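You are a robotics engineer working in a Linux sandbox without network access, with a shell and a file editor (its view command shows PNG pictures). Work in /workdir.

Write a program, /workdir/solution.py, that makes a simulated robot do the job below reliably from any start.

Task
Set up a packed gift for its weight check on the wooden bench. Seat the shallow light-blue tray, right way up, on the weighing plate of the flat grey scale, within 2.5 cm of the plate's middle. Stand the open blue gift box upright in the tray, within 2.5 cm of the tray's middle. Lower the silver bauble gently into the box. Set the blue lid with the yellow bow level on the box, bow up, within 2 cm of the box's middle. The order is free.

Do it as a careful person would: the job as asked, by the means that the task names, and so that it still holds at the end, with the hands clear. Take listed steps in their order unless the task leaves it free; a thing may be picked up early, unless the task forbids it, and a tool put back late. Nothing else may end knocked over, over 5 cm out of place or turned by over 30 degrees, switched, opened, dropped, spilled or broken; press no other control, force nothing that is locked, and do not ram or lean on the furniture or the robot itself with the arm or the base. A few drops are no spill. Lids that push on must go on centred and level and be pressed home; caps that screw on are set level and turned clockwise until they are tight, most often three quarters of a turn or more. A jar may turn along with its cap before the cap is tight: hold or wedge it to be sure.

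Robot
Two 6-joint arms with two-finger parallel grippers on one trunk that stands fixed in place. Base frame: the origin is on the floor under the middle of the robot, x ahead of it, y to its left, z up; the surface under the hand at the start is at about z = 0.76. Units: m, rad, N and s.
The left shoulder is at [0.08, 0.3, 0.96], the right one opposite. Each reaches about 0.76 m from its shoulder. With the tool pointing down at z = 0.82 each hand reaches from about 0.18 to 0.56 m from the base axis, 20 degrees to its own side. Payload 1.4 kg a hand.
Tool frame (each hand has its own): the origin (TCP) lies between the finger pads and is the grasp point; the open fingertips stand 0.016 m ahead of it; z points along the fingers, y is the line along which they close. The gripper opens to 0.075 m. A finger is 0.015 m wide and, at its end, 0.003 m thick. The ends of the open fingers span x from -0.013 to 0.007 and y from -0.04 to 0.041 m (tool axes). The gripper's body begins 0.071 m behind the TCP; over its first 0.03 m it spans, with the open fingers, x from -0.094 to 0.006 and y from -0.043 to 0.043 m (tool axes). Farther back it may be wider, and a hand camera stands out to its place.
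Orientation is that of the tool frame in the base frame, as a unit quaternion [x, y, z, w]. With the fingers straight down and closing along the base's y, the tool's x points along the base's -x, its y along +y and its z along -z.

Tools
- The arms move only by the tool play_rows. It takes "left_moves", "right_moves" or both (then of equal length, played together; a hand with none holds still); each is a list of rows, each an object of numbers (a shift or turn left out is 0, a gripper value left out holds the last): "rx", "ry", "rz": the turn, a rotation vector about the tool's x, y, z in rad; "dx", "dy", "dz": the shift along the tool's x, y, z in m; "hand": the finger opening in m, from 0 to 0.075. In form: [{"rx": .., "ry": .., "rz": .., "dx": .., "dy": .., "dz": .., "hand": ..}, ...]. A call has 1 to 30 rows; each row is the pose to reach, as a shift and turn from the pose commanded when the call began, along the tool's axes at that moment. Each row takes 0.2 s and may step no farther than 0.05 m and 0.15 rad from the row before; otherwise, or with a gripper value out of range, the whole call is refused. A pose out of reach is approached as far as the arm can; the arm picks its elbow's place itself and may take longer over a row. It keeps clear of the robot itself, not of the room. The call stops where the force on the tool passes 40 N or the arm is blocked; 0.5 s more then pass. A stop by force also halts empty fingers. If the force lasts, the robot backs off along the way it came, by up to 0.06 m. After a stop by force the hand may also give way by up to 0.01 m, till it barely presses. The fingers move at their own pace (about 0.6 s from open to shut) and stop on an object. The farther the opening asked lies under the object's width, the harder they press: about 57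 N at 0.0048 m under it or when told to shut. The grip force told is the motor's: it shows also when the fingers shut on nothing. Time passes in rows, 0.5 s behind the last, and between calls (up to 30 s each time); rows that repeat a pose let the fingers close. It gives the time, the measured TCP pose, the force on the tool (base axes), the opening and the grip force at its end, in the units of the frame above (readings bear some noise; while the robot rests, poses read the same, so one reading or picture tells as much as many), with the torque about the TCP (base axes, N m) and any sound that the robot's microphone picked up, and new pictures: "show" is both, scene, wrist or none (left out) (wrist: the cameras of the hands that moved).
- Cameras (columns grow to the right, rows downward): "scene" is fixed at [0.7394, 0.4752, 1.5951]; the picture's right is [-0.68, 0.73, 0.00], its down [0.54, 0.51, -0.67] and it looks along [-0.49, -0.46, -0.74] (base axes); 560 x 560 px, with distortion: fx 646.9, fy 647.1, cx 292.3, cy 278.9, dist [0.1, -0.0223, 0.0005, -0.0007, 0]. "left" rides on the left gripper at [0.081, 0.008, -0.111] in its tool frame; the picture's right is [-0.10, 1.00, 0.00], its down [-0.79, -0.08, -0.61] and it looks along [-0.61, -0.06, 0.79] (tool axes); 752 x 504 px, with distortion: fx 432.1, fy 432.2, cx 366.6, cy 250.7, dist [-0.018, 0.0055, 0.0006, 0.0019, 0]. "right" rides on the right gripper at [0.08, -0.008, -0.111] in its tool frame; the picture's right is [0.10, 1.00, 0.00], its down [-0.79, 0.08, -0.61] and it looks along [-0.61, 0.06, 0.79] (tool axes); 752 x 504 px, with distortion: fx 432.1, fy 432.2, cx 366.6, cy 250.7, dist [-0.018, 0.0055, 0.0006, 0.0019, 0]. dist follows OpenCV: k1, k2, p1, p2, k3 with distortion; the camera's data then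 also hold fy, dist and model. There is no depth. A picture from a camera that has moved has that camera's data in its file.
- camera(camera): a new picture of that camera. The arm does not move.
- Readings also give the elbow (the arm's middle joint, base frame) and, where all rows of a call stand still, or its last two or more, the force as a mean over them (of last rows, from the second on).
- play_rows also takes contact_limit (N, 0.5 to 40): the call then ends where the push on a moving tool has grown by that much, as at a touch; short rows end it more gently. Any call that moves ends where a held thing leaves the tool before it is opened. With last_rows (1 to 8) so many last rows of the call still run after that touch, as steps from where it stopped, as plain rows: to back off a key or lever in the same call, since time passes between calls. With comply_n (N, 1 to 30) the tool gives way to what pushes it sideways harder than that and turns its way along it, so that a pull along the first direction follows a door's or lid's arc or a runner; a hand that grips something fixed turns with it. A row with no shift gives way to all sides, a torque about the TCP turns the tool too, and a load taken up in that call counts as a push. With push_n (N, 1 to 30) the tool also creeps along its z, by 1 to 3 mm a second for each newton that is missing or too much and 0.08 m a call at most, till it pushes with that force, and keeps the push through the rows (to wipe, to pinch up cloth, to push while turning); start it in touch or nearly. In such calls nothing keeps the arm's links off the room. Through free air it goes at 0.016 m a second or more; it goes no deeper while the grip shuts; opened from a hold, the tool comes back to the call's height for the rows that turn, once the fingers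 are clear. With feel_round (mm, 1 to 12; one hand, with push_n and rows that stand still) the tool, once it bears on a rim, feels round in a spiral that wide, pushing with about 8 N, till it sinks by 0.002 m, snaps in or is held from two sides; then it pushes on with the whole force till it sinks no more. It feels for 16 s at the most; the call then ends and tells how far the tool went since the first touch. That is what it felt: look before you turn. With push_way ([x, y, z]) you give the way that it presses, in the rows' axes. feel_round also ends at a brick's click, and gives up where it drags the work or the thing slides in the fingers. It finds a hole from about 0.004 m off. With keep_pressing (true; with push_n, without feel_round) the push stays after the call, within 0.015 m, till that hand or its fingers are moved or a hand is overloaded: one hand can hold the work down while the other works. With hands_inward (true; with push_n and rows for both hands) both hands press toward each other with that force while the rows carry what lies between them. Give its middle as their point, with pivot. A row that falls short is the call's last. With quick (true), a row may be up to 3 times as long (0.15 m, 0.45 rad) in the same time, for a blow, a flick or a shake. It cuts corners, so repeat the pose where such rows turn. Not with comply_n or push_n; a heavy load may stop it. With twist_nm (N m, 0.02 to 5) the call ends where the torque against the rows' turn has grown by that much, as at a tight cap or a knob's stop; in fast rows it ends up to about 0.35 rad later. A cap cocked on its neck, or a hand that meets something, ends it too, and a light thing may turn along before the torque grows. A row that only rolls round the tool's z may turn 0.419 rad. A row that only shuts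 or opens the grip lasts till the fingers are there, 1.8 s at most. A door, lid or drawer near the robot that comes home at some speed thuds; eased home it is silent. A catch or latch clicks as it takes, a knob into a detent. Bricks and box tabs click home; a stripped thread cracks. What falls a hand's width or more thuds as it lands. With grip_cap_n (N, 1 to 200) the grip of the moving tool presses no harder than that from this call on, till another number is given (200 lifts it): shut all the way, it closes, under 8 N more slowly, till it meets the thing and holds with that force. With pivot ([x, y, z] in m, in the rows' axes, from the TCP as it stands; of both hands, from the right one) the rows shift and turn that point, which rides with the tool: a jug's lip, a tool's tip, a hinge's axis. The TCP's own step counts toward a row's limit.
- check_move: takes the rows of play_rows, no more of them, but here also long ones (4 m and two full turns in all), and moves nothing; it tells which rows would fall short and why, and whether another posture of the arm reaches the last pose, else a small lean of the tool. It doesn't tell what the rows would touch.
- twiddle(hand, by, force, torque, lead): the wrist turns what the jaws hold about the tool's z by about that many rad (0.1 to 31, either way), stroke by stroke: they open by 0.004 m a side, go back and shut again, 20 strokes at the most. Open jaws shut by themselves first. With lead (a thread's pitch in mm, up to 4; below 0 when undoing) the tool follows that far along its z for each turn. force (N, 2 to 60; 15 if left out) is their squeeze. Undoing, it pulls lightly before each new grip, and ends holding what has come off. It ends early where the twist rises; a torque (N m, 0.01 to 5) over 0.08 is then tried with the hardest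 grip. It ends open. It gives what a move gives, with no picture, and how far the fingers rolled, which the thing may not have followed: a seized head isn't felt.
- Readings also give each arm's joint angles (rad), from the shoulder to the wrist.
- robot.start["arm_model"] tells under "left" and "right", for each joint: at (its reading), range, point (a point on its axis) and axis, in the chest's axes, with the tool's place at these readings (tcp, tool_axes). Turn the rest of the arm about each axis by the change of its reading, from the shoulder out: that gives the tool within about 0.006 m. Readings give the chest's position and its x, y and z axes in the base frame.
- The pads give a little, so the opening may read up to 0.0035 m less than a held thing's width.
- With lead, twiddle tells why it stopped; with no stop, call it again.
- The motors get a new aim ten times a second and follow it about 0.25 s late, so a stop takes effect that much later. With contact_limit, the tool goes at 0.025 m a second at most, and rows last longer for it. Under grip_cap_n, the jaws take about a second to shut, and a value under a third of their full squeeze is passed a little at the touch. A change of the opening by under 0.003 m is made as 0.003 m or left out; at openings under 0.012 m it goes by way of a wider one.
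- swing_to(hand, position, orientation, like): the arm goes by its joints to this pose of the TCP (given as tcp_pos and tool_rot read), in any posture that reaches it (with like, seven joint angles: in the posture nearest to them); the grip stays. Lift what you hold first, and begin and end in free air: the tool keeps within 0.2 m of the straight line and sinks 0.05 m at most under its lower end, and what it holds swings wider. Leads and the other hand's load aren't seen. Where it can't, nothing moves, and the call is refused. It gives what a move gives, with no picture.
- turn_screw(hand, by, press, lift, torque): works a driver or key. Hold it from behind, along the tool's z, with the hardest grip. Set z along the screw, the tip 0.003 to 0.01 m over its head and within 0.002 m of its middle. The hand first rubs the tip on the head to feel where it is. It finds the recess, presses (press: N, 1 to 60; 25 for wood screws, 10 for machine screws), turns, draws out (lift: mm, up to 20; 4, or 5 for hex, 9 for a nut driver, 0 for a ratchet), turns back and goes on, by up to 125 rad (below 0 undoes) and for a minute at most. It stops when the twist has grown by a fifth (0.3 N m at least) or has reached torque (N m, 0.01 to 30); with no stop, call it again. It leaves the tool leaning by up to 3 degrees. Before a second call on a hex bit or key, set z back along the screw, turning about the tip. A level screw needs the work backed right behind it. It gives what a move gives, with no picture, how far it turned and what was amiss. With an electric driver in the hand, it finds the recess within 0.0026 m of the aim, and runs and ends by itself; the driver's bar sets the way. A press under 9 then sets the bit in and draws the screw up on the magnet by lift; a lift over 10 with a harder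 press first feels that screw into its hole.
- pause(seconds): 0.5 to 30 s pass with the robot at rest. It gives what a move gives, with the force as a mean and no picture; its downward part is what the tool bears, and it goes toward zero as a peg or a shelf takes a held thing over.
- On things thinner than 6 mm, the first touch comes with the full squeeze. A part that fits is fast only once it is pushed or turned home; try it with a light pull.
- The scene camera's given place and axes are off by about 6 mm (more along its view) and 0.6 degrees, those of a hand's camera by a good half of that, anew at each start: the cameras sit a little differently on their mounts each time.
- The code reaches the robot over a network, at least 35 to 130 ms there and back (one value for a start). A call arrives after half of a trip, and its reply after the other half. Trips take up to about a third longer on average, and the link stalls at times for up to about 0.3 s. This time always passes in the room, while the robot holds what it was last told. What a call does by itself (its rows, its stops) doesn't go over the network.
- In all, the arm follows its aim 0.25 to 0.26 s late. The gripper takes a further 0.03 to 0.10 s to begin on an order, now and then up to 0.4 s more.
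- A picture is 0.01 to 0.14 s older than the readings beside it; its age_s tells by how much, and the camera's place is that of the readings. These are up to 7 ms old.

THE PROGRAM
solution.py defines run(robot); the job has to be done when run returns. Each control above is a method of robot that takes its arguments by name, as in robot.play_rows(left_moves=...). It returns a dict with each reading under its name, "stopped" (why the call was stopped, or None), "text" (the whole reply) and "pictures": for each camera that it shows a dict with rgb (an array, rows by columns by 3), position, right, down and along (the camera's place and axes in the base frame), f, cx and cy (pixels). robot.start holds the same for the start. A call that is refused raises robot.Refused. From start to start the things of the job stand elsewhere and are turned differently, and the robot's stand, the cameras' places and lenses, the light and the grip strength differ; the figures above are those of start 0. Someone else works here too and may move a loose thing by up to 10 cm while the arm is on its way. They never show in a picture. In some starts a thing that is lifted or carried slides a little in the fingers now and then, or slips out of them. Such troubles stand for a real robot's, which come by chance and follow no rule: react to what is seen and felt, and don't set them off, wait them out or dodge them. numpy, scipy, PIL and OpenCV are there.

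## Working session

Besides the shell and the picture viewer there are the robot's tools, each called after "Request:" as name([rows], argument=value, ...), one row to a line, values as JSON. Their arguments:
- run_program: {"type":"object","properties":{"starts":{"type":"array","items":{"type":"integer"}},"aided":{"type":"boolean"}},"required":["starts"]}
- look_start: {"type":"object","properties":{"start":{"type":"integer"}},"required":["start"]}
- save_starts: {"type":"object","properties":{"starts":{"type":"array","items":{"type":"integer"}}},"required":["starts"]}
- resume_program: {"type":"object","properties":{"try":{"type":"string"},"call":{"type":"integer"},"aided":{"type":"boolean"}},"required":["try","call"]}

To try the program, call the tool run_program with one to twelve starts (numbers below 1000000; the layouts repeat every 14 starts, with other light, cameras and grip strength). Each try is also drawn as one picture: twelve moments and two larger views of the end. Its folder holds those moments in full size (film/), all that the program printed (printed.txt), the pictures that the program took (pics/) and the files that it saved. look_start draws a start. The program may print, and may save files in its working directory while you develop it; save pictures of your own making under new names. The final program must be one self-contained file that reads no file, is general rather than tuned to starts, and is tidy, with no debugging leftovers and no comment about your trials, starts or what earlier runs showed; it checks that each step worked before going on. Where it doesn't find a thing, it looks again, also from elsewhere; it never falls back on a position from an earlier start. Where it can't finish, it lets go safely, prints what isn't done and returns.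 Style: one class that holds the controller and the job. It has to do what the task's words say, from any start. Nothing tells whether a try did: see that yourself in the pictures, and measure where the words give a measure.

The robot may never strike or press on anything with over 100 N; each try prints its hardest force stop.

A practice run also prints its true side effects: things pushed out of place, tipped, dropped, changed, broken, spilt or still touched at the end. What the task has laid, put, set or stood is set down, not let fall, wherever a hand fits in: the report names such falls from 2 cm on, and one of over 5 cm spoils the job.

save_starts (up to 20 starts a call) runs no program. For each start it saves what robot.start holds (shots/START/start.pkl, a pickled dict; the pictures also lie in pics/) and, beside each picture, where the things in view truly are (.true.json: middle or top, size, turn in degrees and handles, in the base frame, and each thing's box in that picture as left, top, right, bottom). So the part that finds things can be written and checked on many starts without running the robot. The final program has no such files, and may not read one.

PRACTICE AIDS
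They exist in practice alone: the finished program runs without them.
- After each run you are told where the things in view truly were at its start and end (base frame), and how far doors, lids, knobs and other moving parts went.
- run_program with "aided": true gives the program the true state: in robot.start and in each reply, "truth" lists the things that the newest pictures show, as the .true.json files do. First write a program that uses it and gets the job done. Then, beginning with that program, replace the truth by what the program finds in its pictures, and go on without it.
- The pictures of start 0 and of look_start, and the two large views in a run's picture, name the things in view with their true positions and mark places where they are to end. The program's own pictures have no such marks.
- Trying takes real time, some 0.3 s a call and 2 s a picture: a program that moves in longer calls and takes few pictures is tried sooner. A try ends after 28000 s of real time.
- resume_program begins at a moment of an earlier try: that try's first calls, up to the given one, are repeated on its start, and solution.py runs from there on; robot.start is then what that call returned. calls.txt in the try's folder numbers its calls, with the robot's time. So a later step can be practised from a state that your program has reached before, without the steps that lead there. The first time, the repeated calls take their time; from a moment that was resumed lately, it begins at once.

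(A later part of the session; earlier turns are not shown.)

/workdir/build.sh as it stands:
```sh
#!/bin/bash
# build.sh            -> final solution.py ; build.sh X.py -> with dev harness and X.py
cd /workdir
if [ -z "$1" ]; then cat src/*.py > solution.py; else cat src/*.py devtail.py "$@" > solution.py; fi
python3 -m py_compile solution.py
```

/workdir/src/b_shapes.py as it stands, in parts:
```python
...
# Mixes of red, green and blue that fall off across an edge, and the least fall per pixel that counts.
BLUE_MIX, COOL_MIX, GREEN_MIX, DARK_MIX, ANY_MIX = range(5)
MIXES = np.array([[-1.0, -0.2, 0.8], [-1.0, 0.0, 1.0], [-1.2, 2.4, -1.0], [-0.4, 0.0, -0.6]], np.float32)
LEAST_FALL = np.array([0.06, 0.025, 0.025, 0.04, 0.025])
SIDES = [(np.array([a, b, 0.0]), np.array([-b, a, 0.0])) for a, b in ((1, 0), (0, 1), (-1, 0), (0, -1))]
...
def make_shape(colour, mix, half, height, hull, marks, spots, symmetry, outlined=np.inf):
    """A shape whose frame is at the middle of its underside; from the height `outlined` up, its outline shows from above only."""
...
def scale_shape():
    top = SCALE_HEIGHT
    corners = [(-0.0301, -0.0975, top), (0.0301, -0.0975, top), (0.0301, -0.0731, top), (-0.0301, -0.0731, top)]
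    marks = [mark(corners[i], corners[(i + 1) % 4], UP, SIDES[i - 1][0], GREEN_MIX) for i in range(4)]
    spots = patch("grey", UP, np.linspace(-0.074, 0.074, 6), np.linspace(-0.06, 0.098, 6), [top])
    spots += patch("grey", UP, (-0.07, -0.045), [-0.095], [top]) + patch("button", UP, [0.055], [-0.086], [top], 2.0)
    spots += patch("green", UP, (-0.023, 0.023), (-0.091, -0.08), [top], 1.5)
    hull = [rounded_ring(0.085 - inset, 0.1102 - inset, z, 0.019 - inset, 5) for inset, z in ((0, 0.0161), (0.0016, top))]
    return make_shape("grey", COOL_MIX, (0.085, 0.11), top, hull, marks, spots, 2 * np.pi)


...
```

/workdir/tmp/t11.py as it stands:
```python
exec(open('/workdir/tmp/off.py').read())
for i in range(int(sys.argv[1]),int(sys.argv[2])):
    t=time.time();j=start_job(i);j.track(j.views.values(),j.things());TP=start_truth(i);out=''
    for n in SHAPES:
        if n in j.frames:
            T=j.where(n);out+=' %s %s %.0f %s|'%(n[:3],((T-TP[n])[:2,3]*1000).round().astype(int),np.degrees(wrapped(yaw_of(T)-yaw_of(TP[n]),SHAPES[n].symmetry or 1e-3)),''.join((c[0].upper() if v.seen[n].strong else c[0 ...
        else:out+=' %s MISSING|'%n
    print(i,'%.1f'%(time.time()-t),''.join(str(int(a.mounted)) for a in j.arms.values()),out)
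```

View /workdir/tmp/a.png

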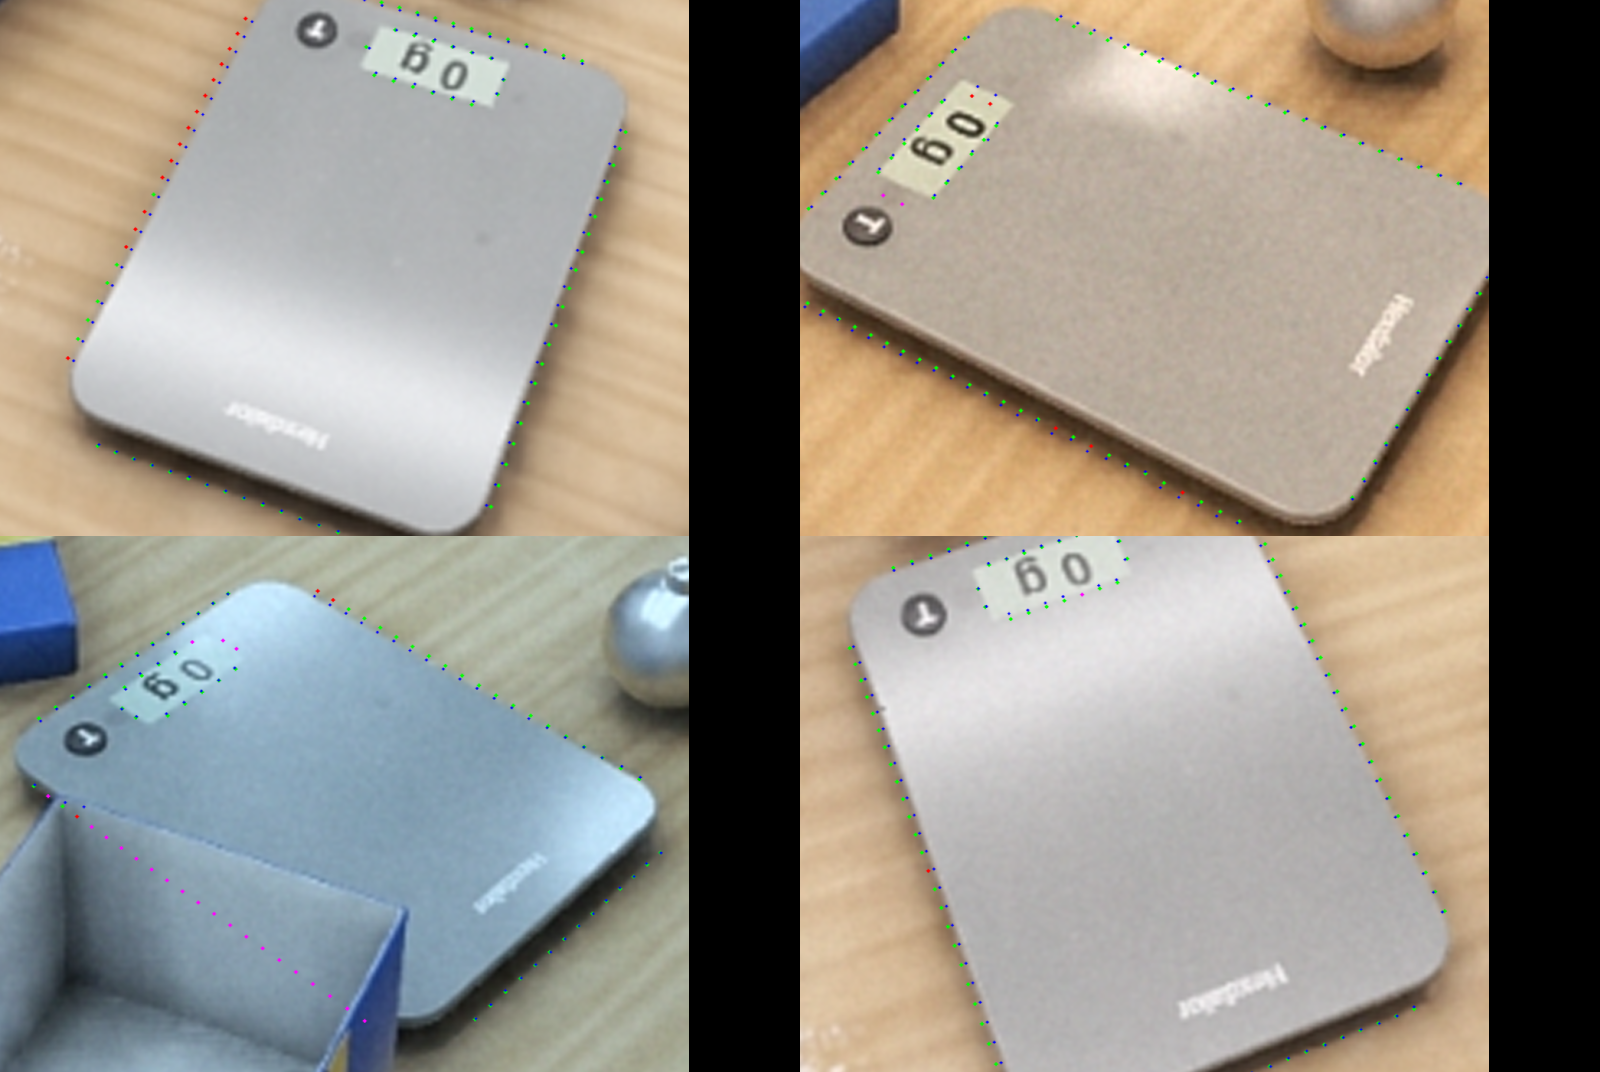

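```bash
cd /workdir; python3 - <<'E'
p='/workdir/src/b_shapes.py';s=open(p).read()
s=s.replace("BLUE_MIX, COOL_MIX, GREEN_MIX, DARK_MIX, ANY_MIX = range(5)","BLUE_MIX, COOL_MIX, GREY_MIX, GREEN_MIX, DARK_MIX, ANY_MIX = range(6)")
s=s.replace("[-1.0, 0.0, 1.0], [-1.2","[-1.0, 0.0, 1.0], [-0.64, 0.0, 1.0], [-1.2").replace("[0.06, 0.025, 0.025, 0.04, 0.025]","[0.06, 0.025, 0.018, 0.025, 0.04, 0.025]")
s=s.replace('make_shape("grey", COOL_MIX','make_shape("grey", GREY_MIX')
open(p,'w').write(s)
E
python3 tmp/t11.py 0 30 > tmp/o1.txt & python3 tmp/t11.py 30 60 > tmp/o2.txt; wait; cat tmp/o1.txt tmp/o2.txt | grep -E "[SLRslr][0-9][0-9]|scale MISS|box MISS|\[ ?-?[12][0-9] | -?[12][0-9]\]"
```

```text
0 3.8 11  lid MISSING| tra [-11   1] 0 SL| box [-5 -1] -0 S| sca [-6  0] 0 SR| bau [-6  0] -0 S|
9 2.0 11  lid MISSING| tra [ 1 -7] -0 SL| box [ 2 -2] -0 SR| scale MISSING| bauble MISSING|
14 3.6 11  lid [-10   2] -0 Sl| tra [-11   3] 0 SL| box [-9  3] -0 S| sca [-10   3] 0 SL| bau [-9  3] 0 S|
22 3.6 11  lid [-9 11] -0 S| tra [-12  10] -0 SL| box [-10  10] -1 SR| sca [-10  10] -0 S| bau [-9  8] -0 S|
32 3.3 11  lid [13  0] 1 SL| tra [10  1] 1 SL| box [13  0] 0 SR| sca [13  2] 1 SlR| bau [13  2] 0 S|
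35 3.4 11  lid MISSING| tra [15 10] -2 SL| box [7 6] -1 SR| sca [12  6] -1 SL18r| bau [15  3] 0 S|
36 3.7 11  lid [-9  2] 0 S| tra [-8  2] -0 SL| box [12 -4] 84 R| sca [-8  0] -0 SL| bau [-7 -1] 0 S|
43 4.4 11  lid [-2 10] -1 SL| tra [ 0 10] -0 sL| box [-3 10] -0 SR| sca [-2  9] -0 SLr| bau [0 9] -0 S|
53 2.7 11  lid [-3  3] 1 Sr| tra [-6  4] 0 SL| box MISSING| sca [-4  4] -0 SlR| bau [-3  4] -0 S|
56 3.7 11  lid [ -4 -10] -0 S| tra [-6 -9] 0 SL| box [-3 -8] -0 S| sca [-5 -8] 0 S| bau [-5 -8] 0 S|
```

```bash
cd /workdir; ./build.sh empty.py
```

```text
(no output)
```

Request:
run_program(starts=[2,7], aided=true)

```text
start 2: the program ran to its end; ended at 954 s after 414 calls; force stops 0; side effects: none; picture: runs/010_start2/film.png
truly, at the start (base frame, m): weighing tray middle [0.391, 0.268, 0.766], turned -90.0 degrees; parcel scale pan top [0.558, -0.02, 0.778], turned -90.0 degrees; gift box middle [0.4, -0.258, 0.808], turned 16.0 degrees; weighing tray floor top [0.391, 0.268, 0.762], turned -90.0 degrees; round bauble middle [0.571, 0.139, 0.797], turned -27.0 degrees; gift box top [0.4, -0.258, 0.764], turned 16.0 degrees; box lid middle [0.282, -0.024, 0.786], turned 79.0 degrees; stock card middle [0.525, -0.45, 0.76], turned -87.0 degrees; parcel scale tare button middle [0.454, -0.075, 0.779], slid to -0.0 (shut 0.0, open 0.002); ink pad middle [0.65, -0.38, 0.768], turned -90.0 degrees; tall glitter penguin middle [0.582, 0.351, 0.942], turned -98.0 degrees; parcel scale middle [0.54, -0.02, 0.769], turned -90.0 degrees
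truly, at the end (base frame, m): weighing tray middle [0.554, -0.022, 0.784], turned -90.0 degrees; parcel scale pan top [0.558, -0.02, 0.778], turned -90.0 degrees; gift box middle [0.407, -0.248, 0.809], turned 20.0 degrees; weighing tray floor top [0.554, -0.022, 0.78], turned -90.0 degrees; round bauble middle [0.571, 0.139, 0.797], turned -27.0 degrees; gift box top [0.407, -0.248, 0.764], turned 20.0 degrees; box lid middle [0.324, -0.071, 0.786], turned 80.0 degrees; stock card middle [0.525, -0.45, 0.76], turned -87.0 degrees; ink pad middle [0.65, -0.38, 0.768], turned -90.0 degrees; parcel scale tare button middle [0.454, -0.075, 0.779], slid to -0.0 (shut 0.0, open 0.002); rubber stamp middle [0.67, -0.495, 0.799], turned 0.0 degrees; tall glitter penguin middle [0.582, 0.351, 0.942], turned -98.0 degrees; parcel scale middle [0.54, -0.02, 0.769], turned -90.0 degrees; turntable switch middle [0.769, -0.38, 0.788], turned to 9.0 degrees (shut 9.0, open -9.0)
truly, parts that move: parcel scale tare button slides from 0 (shut) to 2 (open) mm: -0 at the start, -0 to -0 on the way, -0 at the end; top right bench drawer slides from 0 (shut) to 420 (open) mm: 0 at the start, 0 to 0 on the way, 0 at the end; middle right bench drawer slides from 0 (shut) to 420 (open) mm: 0 at the start, 0 to 0 on the way, 0 at the end; printer switch turns from 9 (shut) to -9 (open) degrees: 9 at the start, 9 to 9 on the way, 9 at the end; print key slides from 0 (shut) to 2 (open) mm: -0 at the start, -0 to -0 on the way, -0 at the end; turntable switch turns from 9 (shut) to -9 (open) degrees: 9 at the start, 9 to 9 on the way, 9 at the end; printer lid turns from 0 (shut) to 100 (open) degrees: -0 at the start, -0 to -0 on the way, -0 at the end
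Trying again: the box is not where it was.
Trying again: the box is not where it was.
Trying again: the box is not where it was.
Trying again: the box is not where it was.
Trying again: the box is not where it was.
Trying again: the box is not where it was.
Trying again: the box is not where it was.
Trying again: the box is not where it was.
Trying again: the right hand cannot get at the box.
Trying again: the box is not where it was.
Trying again: the box is not where it was.
Not in place: box, bauble, lid.

start 7: the program ran to its end; ended at 639 s after 278 calls; force stops 0; side effects: none; picture: runs/010_start7/film.png
truly, at the start (base frame, m): weighing tray middle [0.363, 0.233, 0.766], turned -90.0 degrees; parcel scale pan top [0.608, 0.03, 0.778], turned -90.0 degrees; gift box middle [0.537, -0.223, 0.808], turned -7.0 degrees; weighing tray floor top [0.363, 0.233, 0.762], turned -90.0 degrees; round bauble middle [0.696, 0.167, 0.797], turned 9.0 degrees; gift box top [0.537, -0.223, 0.764], turned -7.0 degrees; box lid middle [0.351, 0.03, 0.786], turned -21.0 degrees; stock card middle [0.575, -0.4, 0.76], turned -87.0 degrees; tall glitter penguin middle [0.632, 0.401, 0.942], turned -98.0 degrees; ink pad middle [0.7, -0.33, 0.768], turned -90.0 degrees; parcel scale tare button middle [0.504, -0.025, 0.779], slid to -0.0 (shut 0.0, open 0.002); parcel scale middle [0.59, 0.03, 0.769], turned -90.0 degrees
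truly, at the end (base frame, m): weighing tray middle [0.604, 0.031, 0.784], turned -90.0 degrees; parcel scale pan top [0.608, 0.03, 0.778], turned -90.0 degrees; gift box middle [0.539, -0.224, 0.809], turned -4.0 degrees; weighing tray floor top [0.604, 0.031, 0.78], turned -90.0 degrees; round bauble middle [0.696, 0.167, 0.797], turned 9.0 degrees; gift box top [0.539, -0.224, 0.764], turned -4.0 degrees; box lid middle [0.351, 0.03, 0.786], turned -21.0 degrees; stock card middle [0.575, -0.4, 0.76], turned -87.0 degrees; ink pad middle [0.7, -0.33, 0.768], turned -90.0 degrees; parcel scale tare button middle [0.504, -0.025, 0.779], slid to -0.0 (shut 0.0, open 0.002); rubber stamp middle [0.72, -0.445, 0.799], turned 0.0 degrees; turntable switch middle [0.819, -0.33, 0.788], turned to 9.0 degrees (shut 9.0, open -9.0); parcel scale middle [0.59, 0.03, 0.769], turned -90.0 degrees; tall glitter penguin middle [0.632, 0.401, 0.942], turned -98.0 degrees; top right bench drawer middle [0.52, 0.17, 0.629], slid to 0.0 (shut 0.0, open 0.42)
truly, parts that move: parcel scale tare button slides from 0 (shut) to 2 (open) mm: -0 at the start, -0 to -0 on the way, -0 at the end; top right bench drawer slides from 0 (shut) to 420 (open) mm: 0 at the start, 0 to 0 on the way, 0 at the end; printer switch turns from 9 (shut) to -9 (open) degrees: 9 at the start, 9 to 9 on the way, 9 at the end; middle right bench drawer slides from 0 (shut) to 420 (open) mm: 0 at the start, 0 to 0 on the way, 0 at the end; print key slides from 0 (shut) to 2 (open) mm: -0 at the start, -0 to -0 on the way, -0 at the end; turntable switch turns from 9 (shut) to -9 (open) degrees: 9 at the start, 9 to 9 on the way, 9 at the end; turntable plate turns from 0 (shut) to 360 (open) degrees: -0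 at the start, -0 to -0 on the way, -0 at the end; printer lid turns from 0 (shut) to 100 (open) degrees: -0 at the start, -0 to -0 on the way, -0 at the end
Trying again: the right hand cannot get at the box.
Trying again: the tray is not where it was.
Trying again: the box is not where it was.
Trying again: the tray is not where it was.
Trying again: the right hand cannot get at the box.
Trying again: the right hand cannot get at the box.
Trying again: the box is not where it was.
Trying again: the box is not where it was.
Trying again: the right hand cannot get at the box.
Trying again: the right hand cannot get at the box.
Trying again: the right hand cannot get at the box.
Not in place: box, bauble, lid.
```

```bash
cd /workdir; cat > tmp/d.sh <<'E'
#!/bin/bash
# d.sh RUNPREFIX from to [grep -v pattern]
awk -v a=$2 -v b=$3 '{n=substr($1,2)+0; if(n>=a&&n<=b)print}' /workdir/runs/$1*/dev.txt | grep -vE "${4:-zzzz}" | cut -c1-${W:-190}
E
chmod +x tmp/d.sh; tmp/d.sh 010_start2 0 100 glide
```

```text
#0 look scene pic 2 
#0 look right pic 2 
#0 look left pic 2 
#0 seek scale True [537.8 -18.1 760. ] ['scene']
#0 seek box True [ 402.  -258.4  760. ] ['scene', 'right']
#0 seek tray True [388.6 267.1 760. ] ['left']
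#0 seek lid True [283.4 -24.4 760. ] ['scene']
#0 seek bauble True [573.2 139.2 790. ] ['scene']
#0 SURVEY
#4 look scene pic 3  lid:71/3/0.95/0.84/s0 (tray:52/0/0.69/0.28) box:101/0/0.96/0.98/s0 scale:96/0/1.00/0.92/s1 bauble:44/0/0.98/0.97/s0
#5 look left pic 4  lid:96/0/0.96/0.98/s1 tray:128/0/1.00/0.67/s1 box:41/0/0.93/0.95/s0 scale:37/0/1.00/0.80/s1 bauble:43/1/0.86/0.95/s1
#6 look right pic 5  lid:151/3/0.94/0.86/s1 tray:46/0/1.00/0.80/s1 box:99/0/1.00/0.99/s0 scale:48/0/1.00/0.97/s0
#6    truth tray [0.391, 0.268, 0.766] [0.76, 0.772] -90.0 0 est [391.4 267.9 760. ] yaw 90.2 lean 0.0
#6    truth box [0.4, -0.258, 0.808] [0.76, 0.857] 16.0 0 est [ 402.4 -258.6  759.8] yaw 16.7 lean 0.0
#6    truth bauble [0.571, 0.139, 0.797] [0.76, 0.835] -27.0 0 est [572.6 139.1 789.9] yaw 0.1 lean 0.0
#6    truth lid [0.282, -0.024, 0.786] [0.76, 0.812] 79.0 0 est [283.2 -25.  760. ] yaw 78.8 lean 0.0
#6    truth scale [0.54, -0.02, 0.769] [0.76, 0.778] -90.0 0 est [541.1 -20.  760.2] yaw -89.8 lean 0.1
#6 placed set()
#6 PLAN tray left tilt 21 hd 0>0 at [-9. 83.] c0.39
#9 look left pic 6  tray:128/0/1.00/0.52/s2 scale:35/0/1.00/0.94/s2 bauble:53/0/0.93/0.83/s1
#9    truth tray [0.391, 0.268, 0.766] [0.76, 0.772] -90.0 0 est [390.6 267.8 760. ] yaw 90.3 lean 0.0
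#10 settle 1 calls miss 1.1
#11 look scene pic 7  lid:71/3/0.95/0.85/s0 (tray:28/0/0.52/0.21) box:101/0/0.96/0.98/s0 scale:96/0/1.00/0.91/s1 bauble:45/0/1.00/0.97/s0
#12 look left pic 8  tray:122/0/1.00/0.50/s1 scale:22/0/1.00/0.86/s2 bauble:36/0/0.92/0.35/s0
#12    truth tray [0.391, 0.268, 0.766] [0.76, 0.772] -90.0 0 est [390.6 267.9 760. ] yaw 90.3 lean 0.0
#16 settle 4 calls miss 1.3
#17 look scene pic 9  lid:71/3/0.95/0.84/s0 (tray:27/0/0.53/0.18) box:101/0/0.96/0.98/s0 scale:96/0/1.00/0.92/s1 bauble:45/0/1.00/0.97/s0
#18 look left pic 10  tray:129/0/0.99/0.43/s2 (scale:16/0/1.00/0.69) bauble:29/0/1.00/0.40/s0
#18    truth tray [0.391, 0.268, 0.766] [0.76, 0.772] -90.0 0 est [390.8 268.2 760. ] yaw 90.3 lean 0.0
#19 fingers left 0.0 {'grip_cap_n': 25} -> 0.001 53.4 
#21 look scene pic 11  lid:71/3/0.95/0.85/s0 (tray:31/0/0.57/0.21) box:101/0/0.96/0.98/s0 scale:96/0/1.00/0.92/s1 bauble:44/0/0.98/0.97/s0
#22 look left pic 12  tray:98/0/0.97/0.52/s0 scale:20/0/1.00/0.83/s2 bauble:35/0/0.95/0.15/s1
#22    truth tray [0.389, 0.268, 0.783] [0.776, 0.79] -90.0 1 est [388.5 268.3 776.9] yaw 89.9 lean 0.9
#22    in hand [ 1.5 -1.6  0.8 -0.1  0.6  0.1]
#27 look scene pic 13  lid:24/0/1.00/0.82/s1 tray:40/0/0.98/0.50/s3 box:79/0/0.93/0.92/s0 scale:40/0/1.00/0.66/s8 bauble:35/2/0.78/0.96/s1
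#28 look left pic 14  tray:99/0/0.99/0.51/s2 bauble:103/3/0.86/0.78/s1
#28    truth tray [0.551, -0.015, 0.801] [0.793, 0.81] -91.0 2 est [551.6 -15.  796. ] yaw 89.7 lean 1.1
#28    truth scale [0.54, -0.02, 0.769] [0.76, 0.778] -90.0 0 est [540.3 -20.2 760.4] yaw -89.8 lean 0.1
#28    in hand [ 0.4 -1.7  0.7 -0.3  0.6  0.3]
#28    rel tray [-5.1 -6.7 17.6] yaw -0.6 lean 1.2 doubt 1.2
#30 settle 2 calls miss 1.8
#31 look scene pic 15  lid:25/0/1.00/0.85/s0 tray:35/0/0.97/0.59/s1 box:77/0/0.93/0.91/s0 scale:40/0/0.98/0.93/s6 bauble:33/2/0.73/0.96/s1
#32 look left pic 16  tray:100/0/1.00/0.52/s1 bauble:102/2/0.85/0.76/s1
#32    truth tray [0.551, -0.018, 0.803] [0.795, 0.811] -90.0 1 est [550.9 -18.4 797.5] yaw 90.4 lean 0.7
#32    truth scale [0.54, -0.02, 0.769] [0.76, 0.778] -90.0 0 est [540.3 -20.1 760.4] yaw -89.8 lean 0.1
#32    in hand [ 0.5 -1.7  0.6 -0.3  0.6  0.2]
#32    rel tray [-1.6 -7.4 19.2] yaw 0.2 lean 0.8 doubt 1.1
#33 settle 1 calls miss 1.3
#34 look scene pic 17  lid:20/0/1.00/0.76/s2 tray:36/0/0.97/0.61/s1 box:85/0/0.96/0.93/s0 scale:35/0/1.00/0.93/s6 bauble:32/1/0.71/0.96/s1
#35 look left pic 18  tray:95/0/0.94/0.51/s1 scale:26/0/1.00/0.40/s2 bauble:100/3/0.83/0.83/s3
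#35    truth tray [0.551, -0.019, 0.796] [0.789, 0.802] -90.0 1 est [551.2 -19.9 789.8] yaw 90.0 lean 0.2
#35    truth scale [0.54, -0.02, 0.769] [0.76, 0.778] -90.0 0 est [540.2 -20.3 760.3] yaw -89.8 lean 0.1
#35    in hand [ 0.5 -1.6  0.6 -0.3  0.6  0.3]
#35    rel tray [-0.3 -6.9 11.5] yaw -0.2 lean 0.3 doubt 1.0
#37 fingers left 0.014 {} -> 0.014 0.0 
#39 look scene pic 19  lid:25/0/1.00/0.84/s1 (tray:8/0/1.00/0.67) box:78/0/0.93/0.93/s0 scale:38/0/0.95/0.93/s2 bauble:37/0/0.82/0.96/s0
#40 look left pic 20  tray:118/0/0.95/0.54/s2 scale:72/0/0.96/0.40/s4 bauble:100/3/0.83/0.80/s3
#40    truth tray [0.554, -0.022, 0.784] [0.778, 0.79] -90.0 0 est [555.1 -22.  779.4] yaw 90.9 lean 1.7
#40    rel tray [ 2.1 -3.4  1.2] yaw 0.7 lean 1.7 doubt 1.4
#40 SURVEY
#44 look scene pic 21  tray:78/0/1.00/0.82/s17 box:100/0/0.96/0.98/s0 scale:76/0/1.00/0.59/s2 bauble:44/0/0.98/0.97/s1
#45 look left pic 22  (tray:17/0/1.00/0.65) box:57/7/0.89/0.96/s0 scale:26/0/0.96/0.40/s7 bauble:42/2/0.84/0.71/s0
#46 look right pic 23  tray:40/0/1.00/0.63/s2 box:101/0/1.00/0.99/s1 scale:47/0/1.00/0.85/s6
#46 seek_near lid True
#46    truth tray [0.554, -0.022, 0.784] [0.778, 0.79] -90.0 0 est [555.3 -21.6 779.3] yaw 90.5 lean 0.2
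#46    truth box [0.4, -0.258, 0.808] [0.76, 0.857] 16.0 0 est [ 401.7 -259.1  759.9] yaw 16.7 lean 0.1
#46    truth bauble [0.571, 0.139, 0.797] [0.76, 0.835] -27.0 0 est [571.9 138.9 789.7] yaw 0.1 lean 0.0
#46    truth lid [0.324, -0.071, 0.786] [0.76, 0.812] 80.0 0 est [324.3 -72.5 760.1] yaw 79.8 lean 0.2
#46    truth scale [0.54, -0.02, 0.769] [0.76, 0.778] -90.0 0 est [540.5 -20.1 760.4] yaw -89.8 lean 0.1
#46 placed {'tray'}
#46 PLAN box right tilt 25 hd 17>1 at [ -9. -64.] c0.52
#49 look right pic 24  (lid:17/2/0.81/0.87) tray:62/0/1.00/0.52/s2 box:85/13/0.81/0.98/s4 scale:83/0/1.00/0.72/s1 bauble:29/1/0.71/0.84/s3
#49    truth box [0.4, -0.258, 0.808] [0.76, 0.857] 16.0 0 est [ 402.9 -259.4  759.9] yaw 16.8 lean 0.1
#50 settle 1 calls miss 1.1
#51 look scene pic 25  lid:70/1/0.95/0.85/s0 tray:78/0/1.00/0.82/s7 box:97/0/0.96/0.98/s1 scale:74/0/0.97/0.47/s1 bauble:44/0/0.98/0.96/s1
#52 look right pic 26  tray:59/0/1.00/0.43/s3 (box:78/15/0.77/0.98) scale:52/0/0.87/0.60/s5 bauble:30/1/0.77/0.79/s0
#52    truth box [0.4, -0.258, 0.808] [0.76, 0.857] 16.0 0 est [ 403.3 -259.3  759.9] yaw 16.8 lean 0.1
#55 settle 3 calls miss 0.6
#56 look scene pic 27  lid:70/1/0.95/0.85/s0 tray:75/0/1.00/0.83/s3 box:90/0/0.95/0.98/s1 scale:75/0/0.99/0.50/s1 bauble:45/0/1.00/0.97/s0
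#57 look right pic 28  (tray:35/0/0.97/0.09) (box:74/15/0.69/0.97) (bauble:16/0/0.76/0.76)
#57    truth box [0.4, -0.258, 0.808] [0.76, 0.857] 16.0 0 est [ 403.3 -259.3  759.9] yaw 16.8 lean 0.1
#58 fingers right 0.0 {'grip_cap_n': 25} -> 0.0024 28.3 
#60 look scene pic 29  lid:70/1/0.95/0.85/s0 tray:75/0/1.00/0.82/s3 box:84/2/0.84/0.99/s0 scale:74/0/0.97/0.47/s1 bauble:43/0/0.96/0.97/s1
#61 look right pic 30  (tray:9/0/1.00/0.40) box:59/9/0.71/0.98/s2 bauble:23/0/0.85/0.73/s1
#61    truth box [0.398, -0.258, 0.827] [0.778, 0.877] 16.0 1 est [ 401.5 -258.3  778.9] yaw 16.7 lean 0.7
#61    in hand [ 0.2  0.1 -0.7 -0.1  0.1 -0. ]
#68 look scene pic 31  lid:42/1/0.95/0.71/s0 (tray:44/0/0.98/-0.50) (box:86/34/0.71/0.95) scale:52/0/0.85/0.50/s1 bauble:40/1/0.89/0.92/s1
#69 look left pic 32  lid:68/0/0.81/0.95/s9 (tray:75/0/0.97/-0.56) (box:72/47/0.48/0.99) scale:90/0/0.80/0.83/s6 bauble:68/1/0.91/0.69/s1
#69 seek_near box False
#69    truth tray [0.554, -0.022, 0.784] [0.778, 0.79] -90.0 0 est [554.7 -20.8 778.7] yaw 90.6 lean 0.2
#69    truth box [0.548, -0.017, 0.857] [0.803, 0.912] 1.0 6 est [559.8 -20.4 813.6] yaw 0.7 lean 6.9
#69    in hand [ 0.2  0.1 -0.7 -0.1  0.  -0. ]
#69    rel box [ 0.2 -5.2 32.9] yaw 0.2 lean 6.7 doubt 5.3
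#69 SAY Trying again: the box is not where it was.
#78 fingers right 0.022 {} -> 0.0217 0.0 
#79 SURVEY
#82 look scene pic 33  lid:70/1/0.95/0.85/s0 tray:76/0/1.00/0.81/s3 box:101/0/0.96/0.97/s0 scale:76/0/1.00/0.60/s1 bauble:44/0/0.98/0.97/s1
#83 look left pic 34  lid:101/3/0.94/0.95/s1 (tray:15/0/1.00/0.55) box:57/2/0.97/0.96/s1 scale:29/0/1.00/0.40/s3 bauble:42/1/0.84/0.71/s0
#84 look right pic 35  lid:139/2/0.92/0.98/s1 tray:39/0/1.00/0.61/s1 box:101/0/1.00/0.99/s2 scale:48/0/1.00/0.85/s9
#84    truth tray [0.554, -0.022, 0.784] [0.778, 0.79] -90.0 0 est [554.8 -20.6 778.8] yaw 90.6 lean 0.3
#84    truth box [0.401, -0.258, 0.809] [0.76, 0.857] 17.0 0 est [ 403.1 -258.9  759.9] yaw 17.2 lean 0.1
#84    truth bauble [0.571, 0.139, 0.797] [0.76, 0.835] -27.0 0 est [571.5 139.9 789.8] yaw 0.1 lean 0.0
#84    truth lid [0.324, -0.071, 0.786] [0.76, 0.812] 80.0 0 est [324.1 -72.1 759.8] yaw 80.0 lean 0.2
#84    truth scale [0.54, -0.02, 0.769] [0.76, 0.778] -90.0 0 est [540.4 -19.2 760.3] yaw -89.7 lean 0.2
#84 placed {'tray'}
#84 PLAN box right tilt 25 hd 17>1 at [ -9. -63.] c0.52
#87 look right pic 36  lid:21/0/0.84/0.89/s4 tray:61/0/1.00/0.52/s0 box:89/9/0.82/0.98/s3 scale:81/0/0.96/0.71/s2 bauble:31/1/0.76/0.87/s2
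#87    truth box [0.401, -0.258, 0.809] [0.76, 0.857] 17.0 0 est [ 403.1 -258.6  760. ] yaw 17.1 lean 0.1
#88 settle 1 calls miss 1.6
#89 look scene pic 37  lid:70/1/0.95/0.85/s0 tray:76/0/1.00/0.82/s2 box:97/0/0.96/0.98/s1 scale:73/0/0.96/0.48/s1 bauble:45/0/1.00/0.96/s0
#90 look right pic 38  tray:59/0/1.00/0.46/s1 (box:78/17/0.78/0.98) scale:52/0/0.87/0.61/s4 bauble:27/1/0.69/0.77/s1
#90    truth box [0.401, -0.258, 0.809] [0.76, 0.857] 17.0 0 est [ 403.3 -258.5  759.9] yaw 17.1 lean 0.1
#91 settle 1 calls miss 1.2
#92 look scene pic 39  lid:70/1/0.95/0.86/s0 tray:74/0/1.00/0.83/s2 box:91/0/0.95/0.98/s1 scale:73/0/0.96/0.48/s1 bauble:44/0/0.98/0.97/s0
#93 look right pic 40  (tray:33/0/1.00/0.09) (box:74/16/0.69/0.97) (bauble:15/0/0.71/0.73)
#93    truth box [0.401, -0.258, 0.809] [0.76, 0.857] 17.0 0 est [ 403.4 -258.4  759.9] yaw 17.1 lean 0.1
#94 fingers right 0.0 {'grip_cap_n': 25} -> 0.0024 28.2 
#96 look scene pic 41  lid:70/1/0.95/0.85/s0 tray:73/0/1.00/0.82/s2 box:83/2/0.82/0.99/s0 scale:75/0/0.99/0.50/s1 bauble:45/0/1.00/0.97/s0
#97 look right pic 42  (tray:8/0/1.00/0.40) (box:56/10/0.67/0.97) (bauble:17/0/0.81/0.76)
#97    truth box [0.4, -0.259, 0.825] [0.776, 0.874] 16.0 0 est [ 403.1 -258.3  777.2] yaw 16.8 lean 0.2
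#97    in hand [-1.1 -0.4 -2.9 -0.5  0.3 -0.1]
```

```bash
cd /workdir; python3 tmp/snap.py 010_start2 68 69 52 57 box tray
```

```text
68 scene  (tray:44/0/0.98/-0.10/-0.50) (box:86/34/0.71/0.71/0.95)
69 left  (tray:75/0/0.97/-0.19/-0.56) (box:72/47/0.48/0.58/0.99)
52 right  tray:59/0/1.00/0.38/0.43 (box:78/15/0.77/0.53/0.98)
57 right  (tray:35/0/0.97/0.05/0.09) (box:74/15/0.69/0.52/0.97)
```

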